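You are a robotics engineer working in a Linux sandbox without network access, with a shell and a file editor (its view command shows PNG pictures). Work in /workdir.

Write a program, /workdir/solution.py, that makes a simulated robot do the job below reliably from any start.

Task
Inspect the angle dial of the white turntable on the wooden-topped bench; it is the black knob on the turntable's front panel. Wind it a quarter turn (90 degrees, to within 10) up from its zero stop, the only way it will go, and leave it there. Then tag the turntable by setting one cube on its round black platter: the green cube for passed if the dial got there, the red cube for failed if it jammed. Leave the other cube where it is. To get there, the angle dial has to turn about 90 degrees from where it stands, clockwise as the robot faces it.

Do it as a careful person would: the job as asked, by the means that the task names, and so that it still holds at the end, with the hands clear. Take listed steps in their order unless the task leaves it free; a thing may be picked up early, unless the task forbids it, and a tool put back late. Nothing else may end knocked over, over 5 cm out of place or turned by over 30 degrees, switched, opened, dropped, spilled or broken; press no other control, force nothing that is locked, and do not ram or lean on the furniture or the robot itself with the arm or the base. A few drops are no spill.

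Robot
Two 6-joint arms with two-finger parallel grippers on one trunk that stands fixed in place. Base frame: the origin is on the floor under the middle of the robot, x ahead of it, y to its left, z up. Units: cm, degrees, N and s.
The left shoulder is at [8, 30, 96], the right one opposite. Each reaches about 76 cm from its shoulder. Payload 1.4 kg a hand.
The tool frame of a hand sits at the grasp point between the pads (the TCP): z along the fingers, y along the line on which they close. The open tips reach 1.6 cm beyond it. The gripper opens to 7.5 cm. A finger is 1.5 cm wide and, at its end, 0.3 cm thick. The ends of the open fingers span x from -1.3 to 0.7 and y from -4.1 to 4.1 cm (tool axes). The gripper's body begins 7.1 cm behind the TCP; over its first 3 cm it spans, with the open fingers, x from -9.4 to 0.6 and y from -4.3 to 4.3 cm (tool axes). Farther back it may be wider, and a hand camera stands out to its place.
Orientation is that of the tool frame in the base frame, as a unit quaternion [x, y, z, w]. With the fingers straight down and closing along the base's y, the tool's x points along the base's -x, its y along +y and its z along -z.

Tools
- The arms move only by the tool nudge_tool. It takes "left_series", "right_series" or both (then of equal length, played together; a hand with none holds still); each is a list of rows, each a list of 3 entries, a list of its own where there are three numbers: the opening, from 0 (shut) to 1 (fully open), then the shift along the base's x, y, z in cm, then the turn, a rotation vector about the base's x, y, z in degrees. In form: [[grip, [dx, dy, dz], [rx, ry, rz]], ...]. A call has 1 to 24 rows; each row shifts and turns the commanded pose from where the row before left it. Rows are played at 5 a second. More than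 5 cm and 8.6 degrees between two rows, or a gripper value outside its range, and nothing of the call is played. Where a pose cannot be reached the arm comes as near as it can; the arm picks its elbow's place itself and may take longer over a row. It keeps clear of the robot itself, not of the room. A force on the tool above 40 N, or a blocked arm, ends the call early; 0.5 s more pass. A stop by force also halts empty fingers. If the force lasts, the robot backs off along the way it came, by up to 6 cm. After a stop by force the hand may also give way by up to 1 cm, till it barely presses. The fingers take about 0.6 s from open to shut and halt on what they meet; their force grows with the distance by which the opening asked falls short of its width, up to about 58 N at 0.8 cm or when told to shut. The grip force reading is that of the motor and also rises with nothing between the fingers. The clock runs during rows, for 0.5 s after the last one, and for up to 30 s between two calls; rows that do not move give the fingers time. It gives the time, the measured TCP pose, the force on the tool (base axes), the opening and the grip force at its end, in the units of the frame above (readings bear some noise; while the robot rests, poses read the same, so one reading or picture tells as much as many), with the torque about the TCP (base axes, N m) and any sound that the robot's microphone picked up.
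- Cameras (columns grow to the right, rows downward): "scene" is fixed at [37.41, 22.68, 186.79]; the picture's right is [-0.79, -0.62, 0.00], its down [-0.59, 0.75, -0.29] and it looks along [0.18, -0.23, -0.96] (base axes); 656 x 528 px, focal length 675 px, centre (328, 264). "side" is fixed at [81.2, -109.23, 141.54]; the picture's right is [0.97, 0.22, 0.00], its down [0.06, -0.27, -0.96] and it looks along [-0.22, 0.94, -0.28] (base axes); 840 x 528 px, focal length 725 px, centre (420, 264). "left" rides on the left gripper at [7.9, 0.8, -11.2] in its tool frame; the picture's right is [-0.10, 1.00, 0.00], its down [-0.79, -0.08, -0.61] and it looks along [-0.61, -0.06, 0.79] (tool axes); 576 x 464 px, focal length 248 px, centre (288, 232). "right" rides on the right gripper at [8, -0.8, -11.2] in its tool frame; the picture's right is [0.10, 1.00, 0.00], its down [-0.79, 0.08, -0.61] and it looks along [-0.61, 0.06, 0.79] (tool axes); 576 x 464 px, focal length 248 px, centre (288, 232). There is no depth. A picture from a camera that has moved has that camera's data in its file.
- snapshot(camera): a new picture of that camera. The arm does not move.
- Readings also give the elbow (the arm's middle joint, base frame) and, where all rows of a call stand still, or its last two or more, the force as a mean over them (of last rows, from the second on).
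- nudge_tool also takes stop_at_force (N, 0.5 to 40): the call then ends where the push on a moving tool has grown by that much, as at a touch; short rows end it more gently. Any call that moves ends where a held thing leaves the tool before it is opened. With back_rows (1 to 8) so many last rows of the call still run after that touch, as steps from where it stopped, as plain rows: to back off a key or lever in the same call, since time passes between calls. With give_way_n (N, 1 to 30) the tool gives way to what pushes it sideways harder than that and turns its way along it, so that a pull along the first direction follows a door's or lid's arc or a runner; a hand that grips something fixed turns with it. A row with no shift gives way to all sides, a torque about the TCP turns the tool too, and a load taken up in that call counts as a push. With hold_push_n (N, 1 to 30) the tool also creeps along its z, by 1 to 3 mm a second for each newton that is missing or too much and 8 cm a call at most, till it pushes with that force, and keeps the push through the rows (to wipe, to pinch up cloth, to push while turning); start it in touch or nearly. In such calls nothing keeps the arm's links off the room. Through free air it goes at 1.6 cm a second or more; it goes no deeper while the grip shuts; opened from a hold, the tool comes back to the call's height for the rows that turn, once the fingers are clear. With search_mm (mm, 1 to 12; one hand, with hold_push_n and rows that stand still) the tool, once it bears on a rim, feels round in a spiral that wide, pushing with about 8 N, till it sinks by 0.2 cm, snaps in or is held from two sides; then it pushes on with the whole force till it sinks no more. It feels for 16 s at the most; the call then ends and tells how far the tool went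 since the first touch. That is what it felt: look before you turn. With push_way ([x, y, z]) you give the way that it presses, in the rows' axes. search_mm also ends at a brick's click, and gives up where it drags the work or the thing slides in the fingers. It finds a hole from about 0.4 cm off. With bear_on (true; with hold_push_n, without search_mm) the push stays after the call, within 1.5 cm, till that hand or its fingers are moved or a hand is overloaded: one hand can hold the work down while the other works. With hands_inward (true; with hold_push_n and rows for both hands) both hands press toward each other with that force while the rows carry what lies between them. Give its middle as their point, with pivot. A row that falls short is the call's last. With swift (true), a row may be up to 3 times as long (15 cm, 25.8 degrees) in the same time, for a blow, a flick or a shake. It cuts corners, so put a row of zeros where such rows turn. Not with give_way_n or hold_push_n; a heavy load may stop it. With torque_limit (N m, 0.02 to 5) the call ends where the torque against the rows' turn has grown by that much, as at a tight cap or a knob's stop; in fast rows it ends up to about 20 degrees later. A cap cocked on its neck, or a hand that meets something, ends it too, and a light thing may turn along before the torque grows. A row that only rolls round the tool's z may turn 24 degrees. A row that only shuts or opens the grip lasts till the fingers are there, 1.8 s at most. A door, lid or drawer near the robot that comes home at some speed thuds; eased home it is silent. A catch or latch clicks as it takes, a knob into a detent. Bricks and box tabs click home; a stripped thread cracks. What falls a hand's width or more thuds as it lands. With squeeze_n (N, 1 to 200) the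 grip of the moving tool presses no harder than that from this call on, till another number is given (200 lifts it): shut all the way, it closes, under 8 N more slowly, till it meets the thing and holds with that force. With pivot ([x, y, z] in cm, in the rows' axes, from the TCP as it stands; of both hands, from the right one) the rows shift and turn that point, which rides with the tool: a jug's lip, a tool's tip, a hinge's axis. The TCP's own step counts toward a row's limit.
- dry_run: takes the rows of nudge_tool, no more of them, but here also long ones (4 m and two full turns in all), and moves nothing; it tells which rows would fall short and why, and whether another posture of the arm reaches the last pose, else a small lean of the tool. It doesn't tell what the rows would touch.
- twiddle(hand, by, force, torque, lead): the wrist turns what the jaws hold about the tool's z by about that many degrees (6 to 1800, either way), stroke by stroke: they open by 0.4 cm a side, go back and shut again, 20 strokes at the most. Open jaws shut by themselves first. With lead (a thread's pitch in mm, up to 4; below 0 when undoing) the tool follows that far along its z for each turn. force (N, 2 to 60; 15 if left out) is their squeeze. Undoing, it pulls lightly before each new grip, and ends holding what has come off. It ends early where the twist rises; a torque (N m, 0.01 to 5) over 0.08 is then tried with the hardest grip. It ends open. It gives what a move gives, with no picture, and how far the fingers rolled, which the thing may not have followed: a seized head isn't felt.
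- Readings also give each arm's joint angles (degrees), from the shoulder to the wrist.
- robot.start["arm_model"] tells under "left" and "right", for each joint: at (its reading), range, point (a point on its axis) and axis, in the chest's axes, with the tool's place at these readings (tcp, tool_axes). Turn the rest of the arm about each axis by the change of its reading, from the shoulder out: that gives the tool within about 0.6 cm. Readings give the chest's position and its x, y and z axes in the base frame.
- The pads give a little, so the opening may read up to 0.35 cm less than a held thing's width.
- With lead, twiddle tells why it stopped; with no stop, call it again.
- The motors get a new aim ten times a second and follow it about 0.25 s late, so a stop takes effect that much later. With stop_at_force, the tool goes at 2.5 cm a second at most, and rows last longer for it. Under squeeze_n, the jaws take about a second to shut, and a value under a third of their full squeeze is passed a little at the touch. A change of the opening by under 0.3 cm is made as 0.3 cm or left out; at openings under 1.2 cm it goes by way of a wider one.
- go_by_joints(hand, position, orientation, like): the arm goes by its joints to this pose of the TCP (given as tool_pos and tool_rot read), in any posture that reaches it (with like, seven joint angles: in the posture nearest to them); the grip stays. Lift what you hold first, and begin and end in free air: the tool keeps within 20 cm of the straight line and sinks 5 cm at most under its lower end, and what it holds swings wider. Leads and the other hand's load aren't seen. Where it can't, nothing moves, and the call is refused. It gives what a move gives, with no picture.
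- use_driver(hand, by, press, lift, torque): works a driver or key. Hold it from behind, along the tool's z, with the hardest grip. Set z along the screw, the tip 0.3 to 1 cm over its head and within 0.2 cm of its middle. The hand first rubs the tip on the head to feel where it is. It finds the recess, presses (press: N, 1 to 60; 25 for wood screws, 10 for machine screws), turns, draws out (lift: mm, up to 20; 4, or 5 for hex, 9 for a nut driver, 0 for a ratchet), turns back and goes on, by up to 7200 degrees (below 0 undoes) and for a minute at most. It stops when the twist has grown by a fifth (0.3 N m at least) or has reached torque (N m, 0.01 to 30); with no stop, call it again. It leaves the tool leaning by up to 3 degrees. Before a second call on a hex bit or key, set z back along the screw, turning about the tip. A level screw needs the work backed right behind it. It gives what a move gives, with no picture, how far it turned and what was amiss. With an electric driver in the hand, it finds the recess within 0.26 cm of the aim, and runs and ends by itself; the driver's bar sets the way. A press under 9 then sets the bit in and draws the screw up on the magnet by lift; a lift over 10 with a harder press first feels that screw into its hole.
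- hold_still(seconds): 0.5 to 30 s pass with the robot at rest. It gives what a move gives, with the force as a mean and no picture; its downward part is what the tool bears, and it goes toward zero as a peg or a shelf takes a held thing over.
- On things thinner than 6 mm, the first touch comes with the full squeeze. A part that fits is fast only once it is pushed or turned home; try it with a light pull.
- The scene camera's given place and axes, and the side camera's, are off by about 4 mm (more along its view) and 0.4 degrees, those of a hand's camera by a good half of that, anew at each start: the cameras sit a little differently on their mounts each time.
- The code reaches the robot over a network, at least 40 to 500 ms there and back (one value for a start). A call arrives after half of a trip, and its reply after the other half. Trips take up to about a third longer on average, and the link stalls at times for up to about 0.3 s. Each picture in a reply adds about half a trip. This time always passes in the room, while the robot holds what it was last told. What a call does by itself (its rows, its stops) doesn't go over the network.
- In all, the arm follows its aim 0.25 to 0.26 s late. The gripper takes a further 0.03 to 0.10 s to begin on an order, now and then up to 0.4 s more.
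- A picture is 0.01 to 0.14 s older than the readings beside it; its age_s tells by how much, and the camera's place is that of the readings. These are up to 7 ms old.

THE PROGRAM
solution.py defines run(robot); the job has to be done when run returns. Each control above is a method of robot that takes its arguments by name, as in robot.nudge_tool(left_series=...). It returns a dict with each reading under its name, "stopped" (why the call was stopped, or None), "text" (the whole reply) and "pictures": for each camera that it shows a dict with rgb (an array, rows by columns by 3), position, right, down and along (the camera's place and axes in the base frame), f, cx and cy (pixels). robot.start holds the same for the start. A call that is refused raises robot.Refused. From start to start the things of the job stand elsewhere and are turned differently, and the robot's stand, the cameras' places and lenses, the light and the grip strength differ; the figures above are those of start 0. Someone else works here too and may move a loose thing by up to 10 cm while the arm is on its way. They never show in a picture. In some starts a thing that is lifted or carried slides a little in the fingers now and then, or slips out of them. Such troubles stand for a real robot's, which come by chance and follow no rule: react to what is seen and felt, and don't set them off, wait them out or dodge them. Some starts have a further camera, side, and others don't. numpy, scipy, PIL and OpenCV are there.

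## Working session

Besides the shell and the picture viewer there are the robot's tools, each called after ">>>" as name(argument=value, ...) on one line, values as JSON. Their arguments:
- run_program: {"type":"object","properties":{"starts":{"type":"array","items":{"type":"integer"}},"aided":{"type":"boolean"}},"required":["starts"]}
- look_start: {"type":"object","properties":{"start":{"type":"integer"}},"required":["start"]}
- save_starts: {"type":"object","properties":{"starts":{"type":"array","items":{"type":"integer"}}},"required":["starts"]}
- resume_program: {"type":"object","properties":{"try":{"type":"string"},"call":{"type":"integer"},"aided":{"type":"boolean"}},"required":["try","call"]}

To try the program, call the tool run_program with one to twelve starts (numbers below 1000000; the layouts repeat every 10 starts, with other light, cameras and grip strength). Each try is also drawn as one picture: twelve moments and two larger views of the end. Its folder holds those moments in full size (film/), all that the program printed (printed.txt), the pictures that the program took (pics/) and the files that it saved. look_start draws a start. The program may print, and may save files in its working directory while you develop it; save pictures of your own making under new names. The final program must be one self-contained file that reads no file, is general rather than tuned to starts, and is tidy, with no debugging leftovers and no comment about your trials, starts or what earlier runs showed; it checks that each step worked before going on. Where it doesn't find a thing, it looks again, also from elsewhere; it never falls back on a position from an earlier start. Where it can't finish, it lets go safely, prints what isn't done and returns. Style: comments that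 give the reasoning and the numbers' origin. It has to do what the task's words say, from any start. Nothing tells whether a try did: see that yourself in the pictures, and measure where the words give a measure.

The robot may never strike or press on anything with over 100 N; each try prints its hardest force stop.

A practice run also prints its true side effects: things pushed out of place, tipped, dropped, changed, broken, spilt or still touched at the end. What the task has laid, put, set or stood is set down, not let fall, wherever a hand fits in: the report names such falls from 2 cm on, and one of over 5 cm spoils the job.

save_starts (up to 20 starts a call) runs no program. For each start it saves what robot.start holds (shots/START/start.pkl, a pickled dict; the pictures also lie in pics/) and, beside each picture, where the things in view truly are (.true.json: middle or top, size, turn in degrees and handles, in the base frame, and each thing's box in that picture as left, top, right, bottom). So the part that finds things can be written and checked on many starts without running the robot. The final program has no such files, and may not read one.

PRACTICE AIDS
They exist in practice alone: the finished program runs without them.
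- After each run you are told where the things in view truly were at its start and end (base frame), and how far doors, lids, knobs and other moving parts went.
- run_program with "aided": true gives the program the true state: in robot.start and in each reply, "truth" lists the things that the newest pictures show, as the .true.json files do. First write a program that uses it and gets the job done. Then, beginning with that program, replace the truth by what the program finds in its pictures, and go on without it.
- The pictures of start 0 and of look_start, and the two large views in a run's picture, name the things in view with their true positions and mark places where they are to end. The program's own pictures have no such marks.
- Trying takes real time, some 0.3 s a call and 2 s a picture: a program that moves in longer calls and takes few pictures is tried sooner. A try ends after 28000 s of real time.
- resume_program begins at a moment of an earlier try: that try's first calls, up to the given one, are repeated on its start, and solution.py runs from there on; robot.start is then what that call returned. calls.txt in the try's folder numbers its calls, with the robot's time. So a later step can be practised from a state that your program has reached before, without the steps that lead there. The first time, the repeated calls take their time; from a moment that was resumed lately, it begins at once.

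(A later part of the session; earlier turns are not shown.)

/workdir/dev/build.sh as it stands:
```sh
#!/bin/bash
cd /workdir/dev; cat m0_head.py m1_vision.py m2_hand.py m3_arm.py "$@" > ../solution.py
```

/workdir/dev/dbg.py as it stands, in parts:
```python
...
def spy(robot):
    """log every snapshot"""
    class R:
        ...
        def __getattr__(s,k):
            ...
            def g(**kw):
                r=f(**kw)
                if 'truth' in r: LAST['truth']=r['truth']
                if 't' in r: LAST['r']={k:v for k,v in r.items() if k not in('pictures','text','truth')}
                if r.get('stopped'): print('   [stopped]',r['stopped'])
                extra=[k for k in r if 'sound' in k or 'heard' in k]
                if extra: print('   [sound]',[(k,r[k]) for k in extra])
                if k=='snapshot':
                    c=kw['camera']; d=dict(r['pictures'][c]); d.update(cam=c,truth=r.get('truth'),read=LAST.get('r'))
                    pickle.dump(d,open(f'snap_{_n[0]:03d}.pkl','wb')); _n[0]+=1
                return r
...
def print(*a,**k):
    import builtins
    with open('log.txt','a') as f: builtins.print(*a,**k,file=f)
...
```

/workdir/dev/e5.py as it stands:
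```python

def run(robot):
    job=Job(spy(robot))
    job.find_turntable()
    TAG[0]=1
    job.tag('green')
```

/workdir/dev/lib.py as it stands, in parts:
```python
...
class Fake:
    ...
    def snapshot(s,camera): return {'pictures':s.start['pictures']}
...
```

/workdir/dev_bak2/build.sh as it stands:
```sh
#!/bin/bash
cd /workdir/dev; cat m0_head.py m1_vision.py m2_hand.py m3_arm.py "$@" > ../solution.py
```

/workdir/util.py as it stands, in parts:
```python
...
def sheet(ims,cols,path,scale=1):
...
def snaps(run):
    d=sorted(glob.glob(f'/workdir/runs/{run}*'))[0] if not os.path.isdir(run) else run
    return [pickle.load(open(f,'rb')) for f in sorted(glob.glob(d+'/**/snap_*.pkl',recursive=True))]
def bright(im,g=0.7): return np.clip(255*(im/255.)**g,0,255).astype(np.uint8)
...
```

>>> run_program(starts=[8,66,67,70,72,74], aided=true)

```text
start 8: the program ran to its end; ended at 109 s after 76 calls; force stops 0; side effects: none; picture: runs/012_start8/film.png
truly, at the start (base frame, cm): angle dial middle [60.0, 13.8, 93.1], turned to -0.0 degrees (shut 0.0, open 120.0); cube middle [62.2, -16.0, 92.5], turned 160.0 degrees; turntable top top [74.8, 6.0, 98.3], turned -180.0 degrees; cube middle [59.7, -26.0, 92.5], turned -180.0 degrees; battery pack middle [60.5, -36.0, 94.0], turned -87.0 degrees; turntable start button middle [61.3, -2.7, 93.8], slid to -0.0 (shut 0.0, open 0.2); battery charger middle [77.8, -30.0, 92.1], turned -90.0 degrees; kitchen scale middle [72.8, -57.0, 90.9], turned -88.0 degrees; turntable platter middle [74.8, 6.0, 97.8], turned to 0.0 degrees (shut 0.0, open 360.0)
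truly, at the end (base frame, cm): angle dial middle [60.0, 13.8, 93.1], turned to 91.1 degrees (shut 0.0, open 120.0); cube middle [72.5, 6.7, 100.8], turned 174.0 degrees; turntable top top [74.8, 6.0, 98.3], turned 180.0 degrees; cube middle [59.7, -26.0, 92.5], turned -180.0 degrees; battery pack middle [60.5, -36.0, 94.0], turned -87.0 degrees
truly, parts that move: angle dial turns from 0 (shut) to 120 (open) degrees: -0 at the start, -0 to 91.1 on the way, 91.1 at the end; turntable start button slides from 0 (shut) to 2 (open) mm: -0 at the start, -0 to -0 on the way, -0 at the end; turntable platter turns from 0 (shut) to 360 (open) degrees: 0 at the start, 0 to 0 on the way, -0 at the end; left instrument bench drawer slides from 0 (shut) to 415 (open) mm: 0 at the start, 0 to 0 on the way, 0 at the end; force probe slides from 0 (shut) to 100 (open) mm: -0 at the start, -0 to -0 on the way, -0 at the end; force gauge switch turns from -18 (shut) to 18 (open) degrees: -18 at the start, -18 to -18 on the way, -18 at the end; zero button slides from 0 (shut) to 2 (open) mm: -0 at the start, -0 to -0 on the way, -0 at the end; press lever turns from 0 (shut) to 90 (open) degrees: -0 at the start, -0 to -0 on the way, -0 at the end

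start 66: the program ran to its end; ended at 142 s after 91 calls; force stops 0; side effects: none; picture: runs/012_start66/film.png
truly, at the start (base frame, cm): angle dial middle [60.0, 3.8, 93.1], turned to -0.0 degrees (shut 0.0, open 120.0); cube middle [64.8, -26.1, 92.5], turned -20.0 degrees; turntable top top [74.8, -4.0, 98.3], turned -180.0 degrees; cube middle [62.0, -41.9, 92.5], turned -180.0 degrees; turntable start button middle [61.3, -12.7, 93.8], slid to -0.0 (shut 0.0, open 0.2); battery pack middle [62.8, -51.9, 94.0], turned -87.0 degrees; battery charger middle [77.8, -40.0, 92.1], turned -90.0 degrees; left instrument bench drawer middle [74.4, -12.1, 77.7], slid to 0.0 (shut 0.0, open 41.5)
truly, at the end (base frame, cm): angle dial middle [60.0, 3.8, 93.1], turned to 89.8 degrees (shut 0.0, open 120.0); cube middle [72.1, -4.8, 100.8], turned 11.0 degrees; turntable top top [74.8, -4.0, 98.3], turned -180.0 degrees; cube middle [62.0, -41.9, 92.5], turned -180.0 degrees; turntable start button middle [61.3, -12.7, 93.8], slid to -0.0 (shut 0.0, open 0.2); battery pack middle [62.8, -51.9, 94.0], turned -87.0 degrees
truly, parts that move: angle dial turns from 0 (shut) to 120 (open) degrees: -0 at the start, -0 to 89.8 on the way, 89.8 at the end; turntable start button slides from 0 (shut) to 2 (open) mm: -0 at the start, -0 to -0 on the way, -0 at the end; left instrument bench drawer slides from 0 (shut) to 415 (open) mm: 0 at the start, 0 to 0 on the way, 0 at the end; turntable platter turns from 0 (shut) to 360 (open) degrees: 0 at the start, 0 to 0 on the way, 0 at the end; zero button slides from 0 (shut) to 2 (open) mm: -0 at the start, -0 to -0 on the way, -0 at the end; force probe slides from 0 (shut) to 100 (open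) mm: -0 at the start, -0 to -0 on the way, -0 at the end; force gauge switch turns from -18 (shut) to 18 (open) degrees: -18 at the start, -18 to -18 on the way, -18 at the end; press lever turns from 0 (shut) to 90 (open) degrees: -0 at the start, -0 to -0 on the way, -0 at the end

start 67: the program ran to its end; ended at 133 s after 78 calls; force stops 0; side effects: none; picture: runs/012_start67/film.png
truly, at the start (base frame, cm): angle dial middle [50.0, 13.8, 93.1], turned to -0.0 degrees (shut 0.0, open 120.0); cube middle [52.6, -16.3, 92.5], turned -102.0 degrees; turntable top top [64.8, 6.0, 98.3], turned -180.0 degrees; cube middle [48.2, -26.0, 92.5], turned -180.0 degrees; battery pack middle [49.0, -36.0, 94.0], turned -87.0 degrees; turntable start button middle [51.3, -2.7, 93.8], slid to -0.0 (shut 0.0, open 0.2); turntable platter middle [64.8, 6.0, 97.8], turned to 0.0 degrees (shut 0.0, open 360.0); battery charger middle [67.8, -30.0, 92.1], turned -90.0 degrees; force probe middle [69.2, 40.0, 113.0], slid to -0.0 (shut 0.0, open 10.0); zero button middle [63.8, 37.9, 119.9], slid to -0.0 (shut 0.0, open 0.2); kitchen scale tare button middle [54.4, -62.8, 91.9], slid to -0.0 (shut 0.0, open 0.2); force gauge switch middle [62.8, 42.2, 119.6], turned to -18.0 degrees (shut -18.0, open 18.0); left instrument bench drawer middle [64.4, -2.1, 77.7], slid to 0.0 (shut 0.0, open 41.5); kitchen scale middle [62.8, -57.0, 90.9], turned -88.0 degrees
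truly, at the end (base frame, cm): angle dial middle [50.0, 13.8, 93.1], turned to 90.1 degrees (shut 0.0, open 120.0); cube middle [64.9, 6.0, 100.8], turned -123.0 degrees; turntable top top [64.8, 6.0, 98.3], turned 180.0 degrees; cube middle [48.2, -26.0, 92.5], turned -180.0 degrees; battery pack middle [49.0, -36.0, 94.0], turned -87.0 degrees; turntable start button middle [51.3, -2.7, 93.8], slid to -0.0 (shut 0.0, open 0.2); battery charger middle [67.8, -30.0, 92.1], turned -90.0 degrees; zero button middle [63.8, 37.9, 119.9], slid to -0.0 (shut 0.0, open 0.2); force gauge switch middle [62.8, 42.2, 119.6], turned to -18.0 degrees (shut -18.0, open 18.0)
truly, parts that move: angle dial turns from 0 (shut) to 120 (open) degrees: -0 at the start, -0 to 90.1 on the way, 90.1 at the end; turntable start button slides from 0 (shut) to 2 (open) mm: -0 at the start, -0 to -0 on the way, -0 at the end; turntable platter turns from 0 (shut) to 360 (open) degrees: 0 at the start, 0 to 0 on the way, -0 at the end; force probe slides from 0 (shut) to 100 (open) mm: -0 at the start, -0 to -0 on the way, -0 at the end; zero button slides from 0 (shut) to 2 (open) mm: -0 at the start, -0 to -0 on the way, -0 at the end; kitchen scale tare button slides from 0 (shut) to 2 (open) mm: -0 at the start, -0 to -0 on the way, -0 at the end; force gauge switch turns from -18 (shut) to 18 (open) degrees: -18 at the start, -18 to -18 on the way, -18 at the end; left instrument bench drawer slides from 0 (shut) to 415 (open) mm: 0 at the start, 0 to 0 on the way, 0 at the end

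start 70: the program ran to its end; ended at 101 s after 73 calls; force stops 0; side effects: none; picture: runs/012_start70/film.png
truly, at the start (base frame, cm): angle dial middle [60.0, 13.8, 93.1], turned to -0.0 degrees (shut 0.0, open 120.0); cube middle [62.0, -11.1, 92.5], turned 20.0 degrees; turntable top top [74.8, 6.0, 98.3], turned -180.0 degrees; cube middle [58.8, -26.0, 92.5], turned -180.0 degrees; battery pack middle [59.6, -36.0, 94.0], turned -87.0 degrees; turntable start button middle [61.3, -2.7, 93.8], slid to -0.0 (shut 0.0, open 0.2); battery charger middle [77.8, -30.0, 92.1], turned -90.0 degrees; kitchen scale middle [72.8, -57.0, 90.9], turned -88.0 degrees; turntable platter middle [74.8, 6.0, 97.8], turned to 0.0 degrees (shut 0.0, open 360.0)
truly, at the end (base frame, cm): angle dial middle [60.0, 13.8, 93.1], turned to 89.6 degrees (shut 0.0, open 120.0); cube middle [70.7, 3.8, 100.8], turned 18.0 degrees; turntable top top [74.8, 6.0, 98.3], turned 180.0 degrees; cube middle [58.8, -26.0, 92.5], turned -180.0 degrees; battery pack middle [59.6, -36.0, 94.0], turned -87.0 degrees
truly, parts that move: angle dial turns from 0 (shut) to 120 (open) degrees: -0 at the start, -0 to 89.6 on the way, 89.6 at the end; turntable start button slides from 0 (shut) to 2 (open) mm: -0 at the start, -0 to -0 on the way, -0 at the end; turntable platter turns from 0 (shut) to 360 (open) degrees: 0 at the start, 0 to 0 on the way, -0 at the end; left instrument bench drawer slides from 0 (shut) to 415 (open) mm: 0 at the start, 0 to 0 on the way, 0 at the end; zero button slides from 0 (shut) to 2 (open) mm: -0 at the start, -0 to -0 on the way, -0 at the end; force probe slides from 0 (shut) to 100 (open) mm: -0 at the start, -0 to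 -0 on the way, -0 at the end; force gauge switch turns from -18 (shut) to 18 (open) degrees: -18 at the start, -18 to -18 on the way, -18 at the end; press lever turns from 0 (shut) to 90 (open) degrees: -0 at the start, -0 to -0 on the way, -0 at the end

start 72: the program ran to its end; ended at 148 s after 89 calls; force stops 0; side effects: cube green tipped; picture: runs/012_start72/film.png
truly, at the start (base frame, cm): angle dial middle [50.0, 8.8, 93.1], turned to -0.0 degrees (shut 0.0, open 120.0); cube middle [56.4, -17.9, 92.5], turned 159.0 degrees; turntable top top [64.8, 1.0, 98.3], turned -180.0 degrees; cube middle [52.0, -27.0, 92.5], turned -180.0 degrees; battery pack middle [52.8, -37.0, 94.0], turned -87.0 degrees; turntable start button middle [51.3, -7.7, 93.8], slid to -0.0 (shut 0.0, open 0.2); battery charger middle [67.8, -35.0, 92.1], turned -90.0 degrees; force probe middle [69.2, 35.0, 113.0], slid to -0.0 (shut 0.0, open 10.0); force gauge switch middle [62.8, 37.2, 119.6], turned to -18.0 degrees (shut -18.0, open 18.0); turntable platter middle [64.8, 1.0, 97.8], turned to 0.0 degrees (shut 0.0, open 360.0); zero button middle [63.8, 32.9, 119.9], slid to -0.0 (shut 0.0, open 0.2); left instrument bench drawer middle [64.4, -7.1, 77.7], slid to 0.0 (shut 0.0, open 41.5)
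truly, at the end (base frame, cm): angle dial middle [50.0, 8.8, 93.1], turned to 89.7 degrees (shut 0.0, open 120.0); cube middle [64.3, 0.6, 100.8], turned 28.0 degrees; turntable top top [64.8, 1.0, 98.3], turned 180.0 degrees; cube middle [51.9, -28.3, 92.5], turned 174.0 degrees; battery pack middle [52.8, -37.0, 94.0], turned -87.0 degrees; turntable start button middle [51.3, -7.7, 93.8], slid to -0.0 (shut 0.0, open 0.2); force gauge switch middle [62.8, 37.2, 119.6], turned to -18.0 degrees (shut -18.0, open 18.0); zero button middle [63.8, 32.9, 119.9], slid to -0.0 (shut 0.0, open 0.2); battery charger middle [67.8, -35.0, 92.1], turned -90.0 degrees
truly, parts that move: angle dial turns from 0 (shut) to 120 (open) degrees: -0 at the start, -0 to 89.7 on the way, 89.7 at the end; turntable start button slides from 0 (shut) to 2 (open) mm: -0 at the start, -0 to -0 on the way, -0 at the end; force probe slides from 0 (shut) to 100 (open) mm: -0 at the start, -0 to -0 on the way, -0 at the end; force gauge switch turns from -18 (shut) to 18 (open) degrees: -18 at the start, -18 to -18 on the way, -18 at the end; turntable platter turns from 0 (shut) to 360 (open) degrees: 0 at the start, 0 to 0 on the way, -0 at the end; zero button slides from 0 (shut) to 2 (open) mm: -0 at the start, -0 to -0 on the way, -0 at the end; left instrument bench drawer slides from 0 (shut) to 415 (open) mm: 0 at the start, 0 to 0 on the way, 0 at the end; press lever turns from 0 (shut) to 90 (open) degrees: -0 at the start, -0 to -0 on the way, -0 at the end

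start 74: the program ran to its end; ended at 109 s after 74 calls; force stops 0; side effects: none; picture: runs/012_start74/film.png
truly, at the start (base frame, cm): angle dial middle [50.0, 8.8, 93.1], turned to -0.0 degrees (shut 0.0, open 120.0); cube middle [56.4, -20.2, 92.5], turned 128.0 degrees; turntable top top [64.8, 1.0, 98.3], turned -180.0 degrees; cube middle [52.0, -27.7, 92.5], turned -180.0 degrees; battery pack middle [52.8, -37.7, 94.0], turned -87.0 degrees; turntable start button middle [51.3, -7.7, 93.8], slid to -0.0 (shut 0.0, open 0.2); battery charger middle [67.8, -35.0, 92.1], turned -90.0 degrees; force probe middle [69.2, 35.0, 113.0], slid to -0.0 (shut 0.0, open 10.0); force gauge switch middle [62.8, 37.2, 119.6], turned to -18.0 degrees (shut -18.0, open 18.0); turntable platter middle [64.8, 1.0, 97.8], turned to 0.0 degrees (shut 0.0, open 360.0); zero button middle [63.8, 32.9, 119.9], slid to -0.0 (shut 0.0, open 0.2); left instrument bench drawer middle [64.4, -7.1, 77.7], slid to 0.0 (shut 0.0, open 41.5); kitchen scale tare button middle [54.4, -67.8, 91.9], slid to -0.0 (shut 0.0, open 0.2)
truly, at the end (base frame, cm): angle dial middle [50.0, 8.8, 93.1], turned to 90.5 degrees (shut 0.0, open 120.0); cube middle [63.9, -0.3, 100.8], turned 118.0 degrees; turntable top top [64.8, 1.0, 98.3], turned 180.0 degrees; cube middle [52.0, -27.7, 92.5], turned -180.0 degrees; battery pack middle [52.8, -37.7, 94.0], turned -87.0 degrees; turntable start button middle [51.3, -7.7, 93.8], slid to -0.0 (shut 0.0, open 0.2); force gauge switch middle [62.8, 37.2, 119.6], turned to -18.0 degrees (shut -18.0, open 18.0); battery charger middle [67.8, -35.0, 92.1], turned -90.0 degrees; zero button middle [63.8, 32.9, 119.9],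 slid to -0.0 (shut 0.0, open 0.2)
truly, parts that move: angle dial turns from 0 (shut) to 120 (open) degrees: -0 at the start, -0 to 90.5 on the way, 90.5 at the end; turntable start button slides from 0 (shut) to 2 (open) mm: -0 at the start, -0 to -0 on the way, -0 at the end; force probe slides from 0 (shut) to 100 (open) mm: -0 at the start, -0 to -0 on the way, -0 at the end; force gauge switch turns from -18 (shut) to 18 (open) degrees: -18 at the start, -18 to -18 on the way, -18 at the end; turntable platter turns from 0 (shut) to 360 (open) degrees: 0 at the start, 0 to 0 on the way, -0 at the end; zero button slides from 0 (shut) to 2 (open) mm: -0 at the start, -0 to -0 on the way, -0 at the end; left instrument bench drawer slides from 0 (shut) to 415 (open) mm: 0 at the start, 0 to 0 on the way, 0 at the end; kitchen scale tare button slides from 0 (shut) to 2 (open) mm: -0 at the start, -0 to -0 on the way, -0 at the end
```

```bash
cd /workdir && cat > dev/show.sh <<'E'
#!/bin/bash
# compact log
grep -vE " down | mark |shut|opened" $1/log.txt | sed -E 's/ +/ /g; s/lead \[[^]]*\] //' | cut -c1-${2:-190}
E
chmod +x dev/show.sh; dev/show.sh runs/012_start72; echo; dev/show.sh runs/012_start66
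```

```text
 survey ['green', 'red'] {'green': (array([ -8.45, -18.81, 2.5 ]), -21), 'red': (array([-12.88, -27.97, 2.5 ]), -1)} 6
 13.0 l zero -59.3 p [43.89 9.09 94.14] err [-1.31 -0.01 -0.07 -0.53 -2.64 -2.09] F [-0.5 -2.7 3.2] w 7.51 0.1 [-0.0]
 35.6 l turned p [48.44 9.32 92.64] err [-1.2 0.21 0.22 -0.04 -3.28 -2.55] F [-4.2 3.3 1. ] w 2.78 10.7 [43.3]
 40.7 l angle 42.9 p [43.34 9.31 94.02] err [-1.3 -0.03 -0.13 -0.55 -2.4 -2.16] F [ 4. -4.2 0. ] w 4.18 0.1 [43.3]
 [sound] [('heard', 'click')]
 61.6 l turned p [48.43 9.5 92.57] err [-1.26 0.21 0.25 0.02 -3.31 -2.44] F [-6.5 3.7 1.9] w 2.78 9.4 [89.6]
 66.8 l angle 89.3 p [43.34 9.07 94.19] err [-1.32 -0.04 -0.14 -0.58 -2.46 -2.06] F [ 2.8 -3.7 -0.2] w 4.18 0.0 [89.7]
passed True
 survey ['green', 'red'] {'green': (array([ -8.45, -18.81, 2.5 ]), -21), 'red': (array([-12.89, -27.97, 2.5 ]), 89)} 6
plan right cost 25.1 cube [ -8.45 -18.81 2.5 ] yaw 45 pitch 36>32 w 7.5 place [-2.02 -1.1 11.5 ] slack [54, 29, 38]
 79.3 r standoff p [ 50.99 -21.88 100.62] err [0. 0. 0. 0. 0. 0.] F [-6.4 1.4 -2.8] w 7.51 0.1 ([52.0, -27.0, 92.5], -180.0, 0)
 survey ['green'] {'green': (array([ -8.47, -18.82, 2.5 ]), -21), 'red': (array([-12.89, -27.97, 2.5 ]), 89)} 8
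 79.3 r aligned p [ 50.2 -21.26 99.87] err [-0.79 0.62 -0.75 0.13 0.32 -0.74] F [-6.4 1.4 -2.8] w 7.51 0.1 ([52.0, -27.0, 92.5], -180.0, 0)
 82.4 r cube not seen p [ 53.38 -19.89 96.46] err [-0.79 0.62 -0.75 0.13 0.32 -0.74] F [-3.1 -0.6 1. ] w 7.51 0.1 ([56.4, -17.9, 92.5], 159.0, 0)
 84.3 r cube not seen p [ 54.6 -18.77 94.93] err [-0.79 0.62 -0.75 0.13 0.32 -0.74] F [-1.7 -0.6 0.4] w 7.51 0.1 ([56.4, -17.9, 92.5], 159.0, 0)
 86.4 r cube not seen p [ 55.41 -17.87 92.46] err [-0.79 0.62 -0.75 0.13 0.32 -0.74] F [-7.9 -0.9 -0.7] w 7.51 0.1 ([56.4, -17.9, 92.5], 159.0, 0)
 88.8 r gripped p [ 55.44 -17.87 92.29] err [-0.79 0.62 -0.75 0.13 0.32 -0.74] F [-1.2 -0.4 2.1] w 4.96 31.6 ([57.1, -17.6, 92.5], 136.0, 0)
 [stopped] stopped in row 11 (right hand): the held thing left the tool; the commanded pose is now the measured one
Starting over with the cube, as the arm did not get through its move: stopped in row 11 (right hand): the held thing left the tool; the commanded pose is now the measured one.
 survey ['green', 'red'] {'green': (array([ -4.94, -28.79, 2.5 ]), -14), 'red': (array([-13.01, -29.28, 2.5 ]), -7)} 6
plan right cost 8.8 cube [ -4.94 -28.79 2.5 ] yaw -13 pitch 44>32 w 7.5 place [-2.02 -1.1 11.5 ] slack [55, 28, 38]
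 108.3 r standoff p [ 54.08 -26.16 101.56] err [0. 0. 0. 0. 0. 0.] F [ 1.1 -0.3 1.2] w 7.48 0.1 ([51.9, -28.3, 92.5], 174.0, 0)
 survey [] {'green': (array([ -4.94, -28.79, 2.5 ]), -14), 'red': (array([-13.01, -29.28, 2.5 ]), -7)} 9
 108.3 r aligned p [ 53.46 -25.64 100.72] err [-0.62 0.52 -0.84 0.39 0.08 -0.21] F [ 1.1 -0.3 1.2] w 7.48 0.1 ([51.9, -28.3, 92.5], 174.0, 0)
 111.4 r aligned p [ 56.43 -26.2 97.06] err [-0.66 0.69 -0.85 0.44 -0.22 -0.36] F [-2.8 -0.2 1.3] w 7.48 0.0 ([59.9, -27.8, 92.5], 166.0, 90)
 113.2 r cube not seen p [ 57.74 -26.78 94.75] err [-0.66 0.69 -0.85 0.44 -0.22 -0.36] F [-0.9 0.1 1.8] w 7.48 0.1 ([59.9, -27.8, 92.5], 166.0, 90)
 115.3 r cube not seen p [ 58.46 -26.99 92.2 ] err [-0.66 0.69 -0.85 0.44 -0.22 -0.36] F [-2.9 0. 0.6] w 7.48 0.1 ([59.9, -27.8, 92.5], 166.0, 90)
 117.7 r gripped p [ 58.51 -26.95 92.24] err [-0.66 0.69 -0.85 0.44 -0.22 -0.36] F [1.4 1.1 1.5] w 4.96 29.9 ([60.0, -27.8, 92.5], 167.0, 90)
 in hand [ 0.02 0.08 -0.11 0.44 -1.41 0.16]
 120.7 r carry p [ 54.45 -26.06 103.55] err [-0.66 0.69 -0.85 0.44 -0.22 -0.36] F [ 1.3 0.3 -1.4] w 4.96 31.8 ([55.9, -26.7, 103.8], -158.0, 91)
 in hand [-0.01 -0.01 -0.03 0.4 -0.66 0.15]
 122.2 r carry p [ 54.69 -26.06 104.74] err [-0.66 0.69 -0.85 0.44 -0.22 -0.36] F [ 3.4 1.9 -1.2] w 4.96 31.2 ([56.2, -26.6, 105.0], -166.0, 91)
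 in hand [ 0.02 -0.01 -0.05 0.19 -0.5 0.17]
 124.7 r carry p [ 56.47 -17.79 105.58] err [-0.66 0.69 -0.85 0.44 -0.22 -0.36] F [-9.1 -2.4 -6.4] w 4.96 31.1 ([58.0, -18.4, 106.0], -165.0, 91)
 in hand [-0.02 0.02 0.05 -0.23 -0.46 -0.27]
 127.4 r carry p [ 59.58 -8.86 105.34] err [-0.66 0.69 -0.85 0.44 -0.22 -0.36] F [ 0.5 -0.4 -0.7] w 4.96 31.9 ([61.1, -9.3, 105.7], -160.0, 90)
 in hand [ 0. -0.01 0. 0.06 0.76 0.29]
 130.1 r carry p [ 61.69 -0.08 105.22] err [-0.66 0.69 -0.85 0.44 -0.22 -0.36] F [-12.1 -5.9 -6.2] w 4.96 31.2 ([63.2, -0.3, 105.6], -153.0, 90)
 137.2 r eased p [ 62.28 0.59 101.04] err [-0.66 0.69 -0.85 0.44 -0.22 -0.36] F [-6.7 -2.9 -4.2] w 4.96 31.2 ([63.8, 0.3, 101.3], -153.0, 90)
 139.4 r released p [ 62.32 0.5 101.02] err [-0.66 0.69 -0.85 0.44 -0.22 -0.36] F [ 0.5 0.5 -0.9] w 7.45 0.0 ([64.3, 0.6, 100.8], 28.0, 90)
 survey ['green', 'red'] {'green': (array([-0.42, -0.53, 10.8 ]), 26), 'red': (array([-13.01, -29.28, 2.5 ]), -7)} 6

 survey ['green', 'red'] {'green': (array([ -9.77, -22.24, 2.5 ]), -20), 'red': (array([-12.35, -37.79, 2.5 ]), 0)} 6
 13.4 l zero -59.5 p [54.61 3.85 95.64] err [-0. 0.84 -0.32 2.69 -0.17 -1.13] F [-1.8 1.3 0.7] w 7.5 0.2 [-0.0]
 29.8 l turned p [59.06 4.42 93.23] err [ 0.12 0.84 -0.36 2.63 -0.61 -1.32] F [-5.1 3.5 -0.5] w 2.78 10.7 [43.5]
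 35.5 l angle 42.9 p [53.86 3.78 95.06] err [-0.01 0.83 -0.48 2.73 -0.77 -1.2 ] F [-1.5 1.6 -0.9] w 4.19 0.1 [43.5]
 [sound] [('heard', 'click')]
 56.6 l turned p [59.13 4.29 93.35] err [ 0.15 0.81 -0.33 2.63 -0.47 -1.44] F [-2.7 2.7 0.9] w 2.76 11.7 [89.7]
 61.9 l angle 89.9 p [53.85 3.99 95.2 ] err [ 0.02 0.86 -0.43 2.81 -0.51 -1.1 ] F [ 1.6 -0.7 -0.1] w 4.16 0.0 [89.8]
passed True
 survey ['green', 'red'] {'green': (array([ -9.77, -22.24, 2.5 ]), -20), 'red': (array([-12.35, -37.79, 2.5 ]), 0)} 6
plan right cost 7.4 cube [ -9.77 -22.24 2.5 ] yaw -20 pitch 16>16 w 7.5 place [-3.59 -1.21 11.5 ] slack [50, 26, 32]
 74.3 r standoff p [ 56.73 -22.55 99.84] err [0. 0. 0. 0. 0. 0.] F [-2.1 -1.6 1.6] w 7.5 0.2 ([64.8, -26.1, 92.5], -20.0, 0)
 survey ['green', 'red'] {'green': (array([ -9.77, -22.24, 2.5 ]), -21), 'red': (array([-12.35, -37.79, 2.5 ]), 0)} 6
 74.3 r aligned p [ 57.15 -22.05 100.71] err [ 0.42 0.5 0.87 1.82 -2.44 0.3 ] F [-2.1 -1.6 1.6] w 7.5 0.2 ([64.8, -26.1, 92.5], -20.0, 0)
 77.4 r aligned p [ 60.24 -23.8 96.06] err [ 0.24 0.57 0.96 2.34 -2.71 0.31] F [-4.6 -0.8 0.6] w 7.5 0.1 ([64.8, -26.1, 92.5], -20.0, 0)
 79.3 r aligned p [ 62.5 -24.65 95.27] err [ 0.2 0.46 1.05 2.11 -3.1 0.65] F [-5.2 -0.5 0.6] w 7.5 0.0 ([64.8, -26.1, 92.5], -20.0, 0)
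 81.2 r cube not seen p [ 64.39 -25.32 93.57] err [ 0.2 0.46 1.05 2.11 -3.1 0.65] F [-5. -0.3 1. ] w 7.5 0.1 ([64.8, -26.1, 92.5], -20.0, 0)
 83.6 r gripped p [ 64.62 -25.33 93.76] err [ 0.2 0.46 1.05 2.11 -3.1 0.65] F [-3.4 -1.3 -0.2] w 4.96 27.4 ([64.8, -26.1, 92.5], -20.0, 0)
 [stopped] stopped in row 9 (right hand): the held thing left the tool; the commanded pose is now the measured one
Starting over with the cube, as the arm did not get through its move: stopped in row 9 (right hand): the held thing left the tool; the commanded pose is now the measured one.
 survey ['green', 'red'] {'green': (array([-10.36, -22.24, 2.5 ]), 72), 'red': (array([-12.34, -37.79, 2.5 ]), 0)} 6
plan right cost 10.9 cube [-10.36 -22.24 2.5 ] yaw -17 pitch 28>16 w 7.5 place [-4.05 -1.39 11.5 ] slack [60, 29, 35]
 101.8 r standoff p [ 57.31 -23.51 101.23] err [0. 0. 0. 0. 0. 0.] F [1.3 1. 1. ] w 7.5 0.0 ([64.2, -26.1, 92.5], -17.0, 0)
 survey ['green', 'red'] {'green': (array([-10.36, -22.23, 2.5 ]), -17), 'red': (array([-12.34, -37.79, 2.5 ]), 0)} 6
 101.8 r aligned p [ 57.65 -22.88 102.01] err [ 0.34 0.63 0.78 2.32 -2.14 0.35] F [1.3 1. 1. ] w 7.5 0.0 ([64.2, -26.1, 92.5], -17.0, 0)
 104.9 r aligned p [ 60.44 -24.06 97.2 ] err [ 0.33 0.67 0.85 2.21 -2.47 -0.85] F [-4.7 -0.4 1.4] w 7.5 0.0 ([64.2, -26.1, 92.5], -17.0, 0)
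 106.8 r aligned p [ 62.32 -24.94 95.7 ] err [ 0.35 0.47 0.92 2.57 -2.2 -0.42] F [-10.2 -2.1 -1.4] w 7.5 0.1 ([64.2, -26.1, 92.5], -17.0, 0)
 108.8 r aligned p [ 63.66 -25.4 93.44] err [ 0.24 0.5 0.93 2.64 -2.45 -0.05] F [-4.8 0.3 1.2] w 7.5 0.1 ([64.2, -26.1, 92.5], -17.0, 0)
 111.4 r gripped p [ 63.88 -25.35 93.65] err [ 0.24 0.5 0.93 2.64 -2.45 -0.05] F [-0.1 -0.5 0.3] w 4.97 26.9 ([64.2, -26.1, 92.5], -17.0, 0)
 in hand [ 0.42 0.04 0.14 -0.47 -0.13 -0.01]
 114.3 r carry p [ 63.85 -25.07 104.15] err [ 0.24 0.5 0.93 2.64 -2.45 -0.05] F [-0.1 1.4 -5.5] w 4.96 26.5 ([64.1, -25.7, 102.5], -9.0, 1)
 in hand [-0.01 0. 0.01 -0. -0.07 0.03]
 115.8 r carry p [ 63.9 -25.31 106.24] err [ 0.24 0.5 0.93 2.64 -2.45 -0.05] F [ 0.4 0.1 -4. ] w 4.96 26.4 ([64.1, -25.9, 104.7], -8.0, 1)
 in hand [-0.01 0.01 -0. -0.2 -0.1 -0.03]
 118.0 r carry p [ 65.54 -18.95 107.51] err [ 0.24 0.5 0.93 2.64 -2.45 -0.05] F [-8. -3.1 -4. ] w 4.96 26.1 ([65.8, -19.7, 106.1], -2.0, 4)
 in hand [-0. 0.01 0. -0.2 -0.09 -0.09]
 120.4 r carry p [ 68.08 -11.71 107.01] err [ 0.24 0.5 0.93 2.64 -2.45 -0.05] F [-10.7 -4.1 -4.4] w 4.96 26.3 ([68.4, -12.3, 105.6], 4.0, 7)
 in hand [ 0.26 0.01 0.04 -0.14 0.49 -0.11]
 122.5 r carry p [ 70.25 -4.98 107.19] err [ 0.24 0.5 0.93 2.64 -2.45 -0.05] F [-12.4 -6.3 -4.9] w 4.96 26.8 ([70.4, -5.6, 105.4], 10.0, 8)
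 132.1 r eased p [ 71.45 -4.55 102.91] err [ 0.24 0.5 0.93 2.64 -2.45 -0.05] F [-10.9 -4.1 -3.5] w 4.96 26.3 ([71.7, -4.9, 101.2], 11.0, 10)
 133.2 r released p [ 71.4 -4.52 102.94] err [ 0.24 0.5 0.93 2.64 -2.45 -0.05] F [-0.2 -0.4 -0.5] w 7.46 0.0 ([72.1, -4.8, 100.8], 11.0, 0)
 survey ['green', 'red'] {'green': (array([-2.74, -0.76, 10.8 ]), 10), 'red': (array([-12.35, -37.79, 2.5 ]), 0)} 6
```

View /workdir/runs/012_start72/film.png

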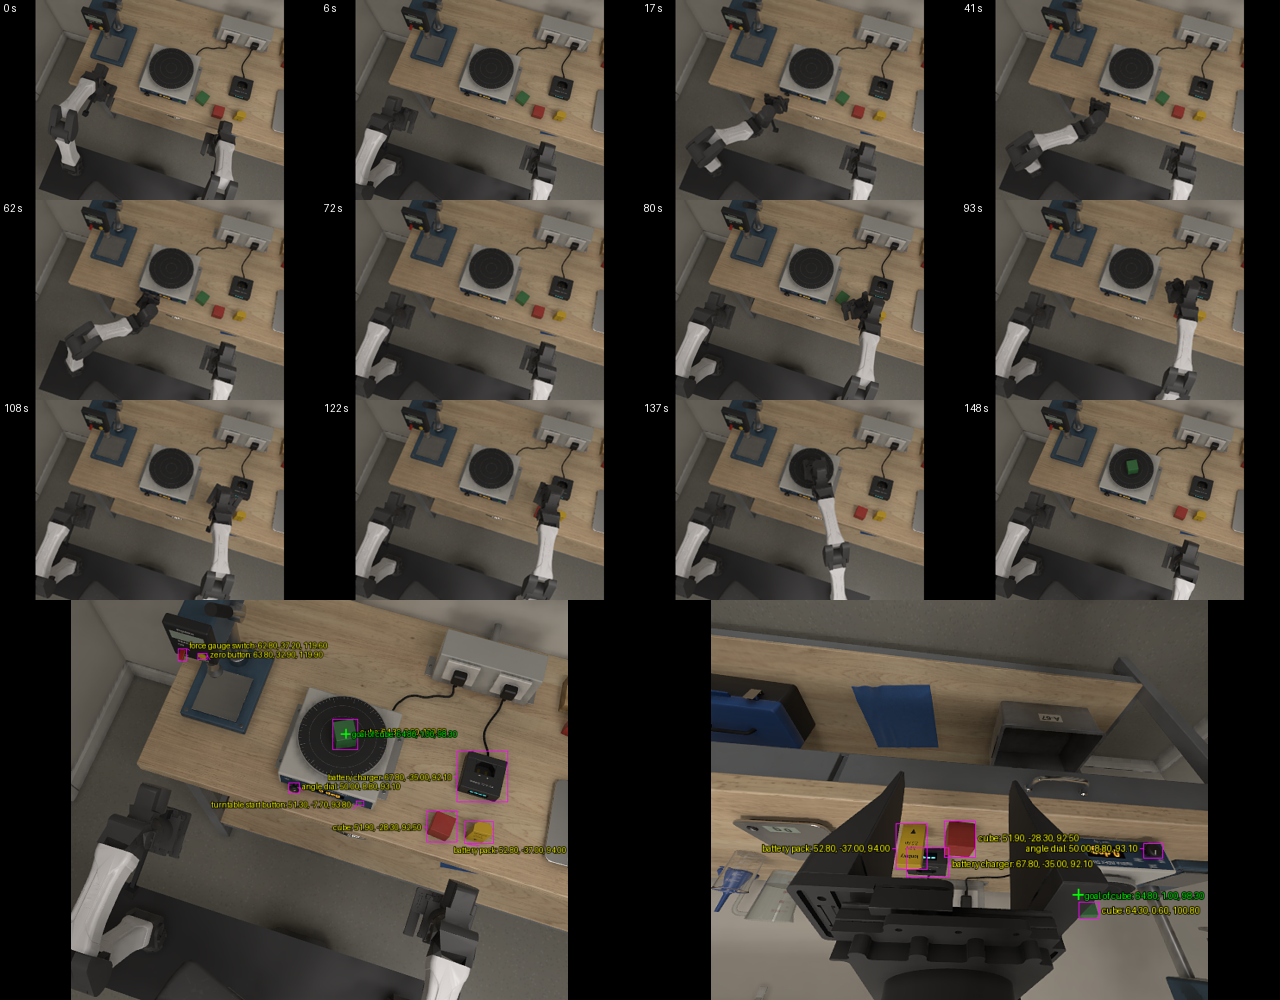

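```bash
cd /workdir && ls runs/012_start72 runs/012_start72/film runs/012_start72/pics | head -60; cat runs/012_start72/printed.txt; sed -n 48,62p runs/012_start72/calls.txt | cut -c1-300
```

```text
runs/012_start72:
calls.txt
film
film.png
log.txt
pics
printed.txt
snap_000.pkl
snap_001.pkl
snap_002.pkl
snap_003.pkl
snap_004.pkl
snap_005.pkl
snap_006.pkl
snap_007.pkl
snap_008.pkl
snap_009.pkl
snap_010.pkl
snap_011.pkl
snap_012.pkl
snap_013.pkl
snap_014.pkl
snap_015.pkl
snap_016.pkl
snap_017.pkl
snap_018.pkl
snap_019.pkl
snap_020.pkl
snap_021.pkl
snap_022.pkl
snap_023.pkl
snap_024.pkl
snap_025.pkl
snap_026.pkl
snap_027.pkl
snap_028.pkl
snap_029.pkl
solution.py

runs/012_start72/film:
00_0s.png
01_6s.png
02_17s.png
03_41s.png
04_62s.png
05_72s.png
06_80s.png
07_93s.png
08_108s.png
09_122s.png
10_137s.png
11_148s.png

runs/012_start72/pics:
000_left.json
000_left.png
000_right.json
000_right.png
000_scene.json
000_scene.png
48 82.7 s snapshot
49 84.3 s nudge_tool
50 84.6 s snapshot
51 86.4 s nudge_tool
52 86.7 s snapshot
53 88.8 s nudge_tool
54 92.8 s nudge_tool
55 94.2 s nudge_tool
56 97.0 s nudge_tool
57 100.3 s nudge_tool
58 100.6 s snapshot
59 108.3 s nudge_tool
60 108.5 s snapshot
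61 109.0 s snapshot
62 111.4 s nudge_tool
```

```bash
cd /workdir && cat > dev/e7.py <<'E'

def run(robot):
    r=spy(robot)
    def tr():
        s=r.snapshot(camera='right')
        return [(t['centre'],t['yaw'],t['tilt']) for t in s['truth'] if t['name']=='cube']
    print(tr())
    for k in range(12):
        a=r.nudge_tool(right_series=[[0,[0,0,1.2],[0,0,0]]])
        print(a['t'],a['right_tool_pos'],a['right_gripper_width'],a['right_finger_force'],a['right_ft_force'],tr())
        if a['stopped']: print(a['text']); break
    for k in range(2):
        a=r.hold_still(seconds=0.5)
        print(a['t'],a['right_tool_pos'],a['right_gripper_width'],a['right_finger_force'],tr())
E
dev/build.sh dbg.py e7.py
```

```text
(no output)
```

>>> resume_program(try="012_start72", call=53, aided=true)

```text
start 72: the program ran to its end; ended at 106 s after 23 calls; force stops 0; side effects: cube green tipped; cube green was dropped, not set down; cube was let fall 8 cm into its place; picture: runs/013_start72/film.png
truly, at the start (base frame, cm): angle dial middle [50.0, 8.8, 93.1], turned to -0.0 degrees (shut 0.0, open 120.0); cube middle [56.4, -17.9, 92.5], turned 159.0 degrees; turntable top top [64.8, 1.0, 98.3], turned -180.0 degrees; cube middle [52.0, -27.0, 92.5], turned -180.0 degrees; battery pack middle [52.8, -37.0, 94.0], turned -87.0 degrees; turntable start button middle [51.3, -7.7, 93.8], slid to -0.0 (shut 0.0, open 0.2); battery charger middle [67.8, -35.0, 92.1], turned -90.0 degrees; force probe middle [69.2, 35.0, 113.0], slid to -0.0 (shut 0.0, open 10.0); force gauge switch middle [62.8, 37.2, 119.6], turned to -18.0 degrees (shut -18.0, open 18.0); turntable platter middle [64.8, 1.0, 97.8], turned to 0.0 degrees (shut 0.0, open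 360.0); zero button middle [63.8, 32.9, 119.9], slid to -0.0 (shut 0.0, open 0.2); left instrument bench drawer middle [64.4, -7.1, 77.7], slid to 0.0 (shut 0.0, open 41.5)
truly, at the end (base frame, cm): angle dial middle [50.0, 8.8, 93.1], turned to 89.7 degrees (shut 0.0, open 120.0); cube middle [60.5, -27.1, 92.5], turned -90.0 degrees; turntable top top [64.8, 1.0, 98.3], turned -180.0 degrees; cube middle [52.0, -27.0, 92.5], turned -180.0 degrees; turntable start button middle [51.3, -7.7, 93.8], slid to -0.0 (shut 0.0, open 0.2); battery pack middle [52.8, -37.0, 94.0], turned -87.0 degrees; turntable platter middle [64.8, 1.0, 97.8], turned to 0.0 degrees (shut 0.0, open 360.0); battery charger middle [67.8, -35.0, 92.1], turned -90.0 degrees; left instrument bench drawer middle [64.4, -7.1, 77.7], slid to 0.0 (shut 0.0, open 41.5); turntable cord middle [84.3, -14.5, 90.9]; battery charger cord middle [82.4, -34.7, 90.9]; turntable plug middle [90.6, -22.5, 97.6], turned -90.0 degrees; battery charger plug middle [90.6, -35.5, 97.6], turned -90.0 degrees; force gauge switch middle [62.8, 37.2, 119.6], turned to -18.0 degrees (shut -18.0, open 18.0); zero button middle [63.8, 32.9, 119.9], slid to -0.0 (shut 0.0, open 0.2)
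truly, parts that move: angle dial turns from 0 (shut) to 120 (open) degrees: -0 at the start, -0 to 89.7 on the way, 89.7 at the end; turntable start button slides from 0 (shut) to 2 (open) mm: -0 at the start, -0 to -0 on the way, -0 at the end; force probe slides from 0 (shut) to 100 (open) mm: -0 at the start, -0 to -0 on the way, -0 at the end; force gauge switch turns from -18 (shut) to 18 (open) degrees: -18 at the start, -18 to -18 on the way, -18 at the end; turntable platter turns from 0 (shut) to 360 (open) degrees: 0 at the start, 0 to 0 on the way, 0 at the end; zero button slides from 0 (shut) to 2 (open) mm: -0 at the start, -0 to -0 on the way, -0 at the end; left instrument bench drawer slides from 0 (shut) to 415 (open) mm: 0 at the start, 0 to 0 on the way, 0 at the end
```

```bash
cd /workdir && cut -c1-600 runs/013_start72/log.txt; cat runs/013_start72/printed.txt
```

```text
[([57.1, -17.6, 92.5], 136.0, 0), ([52.0, -27.0, 92.5], -180.0, 0)]
90.2 [55.91, -18.5, 93.22] 4.96 30.9 [-4.6, -1.0, -3.4] [([56.8, -17.7, 92.6], 136.0, 1), ([52.0, -27.0, 92.5], -180.0, 0)]
91.5 [55.79, -18.56, 93.77] 4.96 30.5 [-1.5, -1.0, -2.9] [([56.6, -17.7, 93.1], 136.0, 3), ([52.0, -27.0, 92.5], -180.0, 0)]
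93.0 [55.85, -18.54, 94.77] 4.96 31.1 [-0.1, -0.5, -3.5] [([56.7, -17.7, 94.1], 136.0, 3), ([52.0, -27.0, 92.5], -180.0, 0)]
94.3 [55.87, -18.55, 95.96] 4.96 31.1 [-0.5, 1.0, -3.8] [([56.7, -17.7, 95.3], 136.0, 3), ([52.0, -27.0, 92.5], -180.0, 0)]
95.7 [55.86, -18.54, 97.14] 4.96 31.3 [-4.6, -1.0, -4.8] [([56.7, -17.6, 96.5], 136.0, 3), ([52.0, -27.0, 92.5], -180.0, 0)]
97.0 [55.99, -18.53, 98.27] 4.96 31.0 [-1.7, 0.6, -3.1] [([56.8, -17.6, 97.6], 136.0, 3), ([52.0, -27.0, 92.5], -180.0, 0)]
98.4 [56.06, -18.54, 99.55] 4.96 31.2 [-0.8, -0.3, -3.8] [([56.9, -17.6, 98.9], 136.0, 3), ([52.0, -27.0, 92.5], -180.0, 0)]
99.7 [56.09, -18.49, 100.7] 4.96 31.2 [-5.4, -0.5, -6.2] [([56.9, -17.6, 100.0], 136.0, 3), ([52.0, -27.0, 92.5], -180.0, 0)]
   [stopped] stopped in row 1 (right hand): the held thing left the tool; the commanded pose is now the measured one
102.4 [56.47, -18.57, 102.88] 1.45 0.0 [0.2, 1.1, -0.7] [([60.5, -27.1, 92.5], -90.0, 90), ([52.0, -27.0, 92.5], -180.0, 0)]
t: 102.4
left_tool_pos: [25.84, 30.2, 100.27]
left_tool_rot: [-0.016, 0.992, 0.01, 0.126]
left_ft_force: [-0.7, -0.8, -1.5]
left_ft_torque: [-0.01, -0.04, 0.02]
left_gripper_width: 4.18
left_finger_force: 0.1
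left_joint angles: [0.2, -19.6, 0.0, 114.7, 70.4, 91.4, 1.8]
left_elbow: [-0.8, 30.01, 120.88]
right_tool_pos: [56.47, -18.57, 102.88]
right_tool_rot: [-0.343, 0.826, 0.173, 0.413]
right_ft_force: [0.2, 1.1, -0.7]
right_ft_torque: [-0.07, 0.01, -0.02]
right_gripper_width: 1.45
right_finger_force: 0.0
right_joint angles: [5.1, 23.7, 0.0, 76.9, 33.7, 58.9, -26.6]
right_elbow: [18.61, -28.9, 120.21]
right joints allow a turn about the tool's z of: [150.0, -90.0]
chest position: [0.01, -0.0, 96.0]
chest axes: [[1.0, 0.0, 0.0], [0.0, 1.0, 0.0], [0.0, 0.0, 1.0]]
stopped in row 1 (right hand): the held thing left the tool; the commanded pose is now the measured one
104.1 [56.48, -18.56, 102.85] 0.0 40.9 [([60.5, -27.1, 92.5], -90.0, 90), ([52.0, -27.0, 92.5], -180.0, 0)]
105.9 [56.48, -18.56, 102.85] 0.0 40.7 [([60.5, -27.1, 92.5], -90.0, 90), ([52.0, -27.0, 92.5], -180.0, 0)]
```

```bash
cd /workdir && cat > dev/e7.py <<'E'

def run(robot):
    r=spy(robot)
    def tr():
        s=r.snapshot(camera='right')
        return [(t['centre'],t['yaw'],t['tilt']) for t in s['truth'] if t['name']=='cube']
    r.nudge_tool(right_series=[[0,[0,0,0],[0,0,0]]],squeeze_n=8)
    print(tr())
    for rows in ([[0,[0,0,1.0],[0,0,0]]]*6,[[0,[0,0,1.0],[0,0,0]]]*8):
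        a=r.nudge_tool(right_series=rows)
        print(a['t'],a['right_tool_pos'],a['right_gripper_width'],a['right_finger_force'],a['right_ft_force'],tr())
        if a['stopped']: break
E
dev/build.sh dbg.py e7.py; python3 -c "
from util import *
S=snaps('runs/013_start72')
sheet([bright(S[k]['rgb'])[::-1,::-1] for k in (7,8,9)],3,'v/a.png')
"
```

```text
(no output)
```

>>> resume_program(try="012_start72", call=52, aided=true)

```text
start 72: the program ran to its end; ended at 96 s after 6 calls; force stops 0; side effects: cube green tipped; cube green was dropped, not set down; cube was let fall 7 cm into its place; picture: runs/014_start72/film.png
truly, at the start (base frame, cm): angle dial middle [50.0, 8.8, 93.1], turned to -0.0 degrees (shut 0.0, open 120.0); cube middle [56.4, -17.9, 92.5], turned 159.0 degrees; turntable top top [64.8, 1.0, 98.3], turned -180.0 degrees; cube middle [52.0, -27.0, 92.5], turned -180.0 degrees; battery pack middle [52.8, -37.0, 94.0], turned -87.0 degrees; turntable start button middle [51.3, -7.7, 93.8], slid to -0.0 (shut 0.0, open 0.2); battery charger middle [67.8, -35.0, 92.1], turned -90.0 degrees; force probe middle [69.2, 35.0, 113.0], slid to -0.0 (shut 0.0, open 10.0); force gauge switch middle [62.8, 37.2, 119.6], turned to -18.0 degrees (shut -18.0, open 18.0); turntable platter middle [64.8, 1.0, 97.8], turned to 0.0 degrees (shut 0.0, open 360.0); zero button middle [63.8, 32.9, 119.9], slid to -0.0 (shut 0.0, open 0.2); left instrument bench drawer middle [64.4, -7.1, 77.7], slid to 0.0 (shut 0.0, open 41.5)
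truly, at the end (base frame, cm): angle dial middle [50.0, 8.8, 93.1], turned to 89.7 degrees (shut 0.0, open 120.0); cube middle [54.2, -20.8, 92.5], turned 9.0 degrees; turntable top top [64.8, 1.0, 98.3], turned -180.0 degrees; cube middle [51.9, -27.3, 92.5], turned 178.0 degrees; turntable start button middle [51.3, -7.7, 93.8], slid to -0.0 (shut 0.0, open 0.2); battery pack middle [52.8, -37.0, 94.0], turned -87.0 degrees; turntable platter middle [64.8, 1.0, 97.8], turned to 0.0 degrees (shut 0.0, open 360.0); battery charger middle [67.8, -35.0, 92.1], turned -90.0 degrees; left instrument bench drawer middle [64.4, -7.1, 77.7], slid to 0.0 (shut 0.0, open 41.5); turntable cord middle [84.3, -14.5, 90.9]; battery charger cord middle [82.4, -34.7, 90.9]; turntable plug middle [90.6, -22.5, 97.6], turned -90.0 degrees; battery charger plug middle [90.6, -35.5, 97.6], turned -90.0 degrees; force gauge switch middle [62.8, 37.2, 119.6], turned to -18.0 degrees (shut -18.0, open 18.0); zero button middle [63.8, 32.9, 119.9], slid to -0.0 (shut 0.0, open 0.2)
truly, parts that move: angle dial turns from 0 (shut) to 120 (open) degrees: -0 at the start, -0 to 89.7 on the way, 89.7 at the end; turntable start button slides from 0 (shut) to 2 (open) mm: -0 at the start, -0 to -0 on the way, -0 at the end; force probe slides from 0 (shut) to 100 (open) mm: -0 at the start, -0 to -0 on the way, -0 at the end; force gauge switch turns from -18 (shut) to 18 (open) degrees: -18 at the start, -18 to -18 on the way, -18 at the end; turntable platter turns from 0 (shut) to 360 (open) degrees: 0 at the start, 0 to 0 on the way, 0 at the end; zero button slides from 0 (shut) to 2 (open) mm: -0 at the start, -0 to -0 on the way, -0 at the end; left instrument bench drawer slides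 from 0 (shut) to 415 (open) mm: 0 at the start, 0 to 0 on the way, 0 at the end
```

View /workdir/v/a.png

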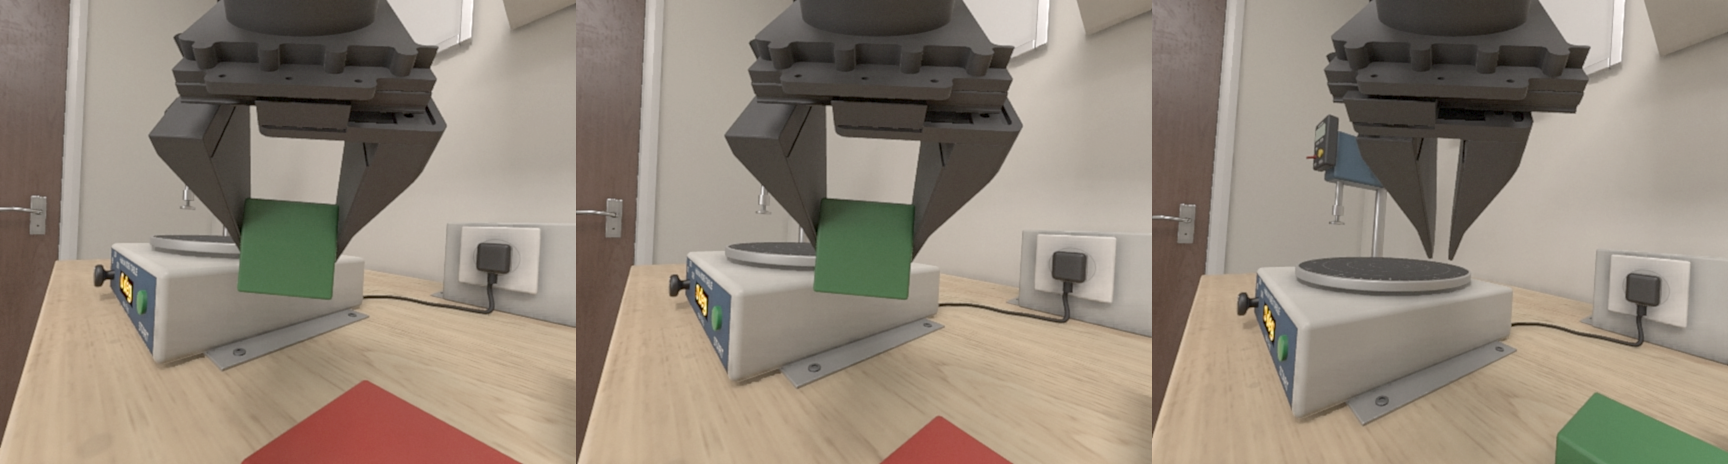

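```bash
cd /workdir && cut -c1-300 runs/014_start72/log.txt; python3 - <<'E'
p='/workdir/dev/dbg.py'; s=open(p).read()
s=s.replace("if r.get('stopped'): print('   [stopped]',r['stopped'])","if r.get('stopped'): print('   [stopped]',r['stopped'][:70],r['left_tool_pos'],r['right_tool_pos'])")
s=s.replace("                if k=='snapshot':\n","                if k=='snapshot' and kw['camera']=='scene': print('    true',[(t['centre'],t['yaw'],t['tilt']) for t in r.get('truth') or [] if t['name']=='cube'])\n                if k=='snapshot':\n")
open(p,'w').write(s)
E
dev/build.sh m4_job.py m5_cube.py dbg.py e5.py
```

```text
[([56.8, -17.9, 92.5], 136.0, 0), ([52.0, -27.0, 92.5], -180.0, 0)]
91.8 [55.9, -18.5, 97.12] 4.99 6.7 [-0.6, -1.0, -3.0] [([56.4, -18.0, 96.4], 136.0, 2), ([52.0, -27.0, 92.5], -180.0, 0)]
   [stopped] stopped in row 8 (right hand): the held thing left the tool; the commanded pose is now the measured one
95.5 [56.26, -18.55, 106.31] 2.46 0.0 [4.7, 0.2, 2.6] [([54.2, -20.8, 92.5], 9.0, 90), ([51.9, -27.3, 92.5], 178.0, 0)]
```

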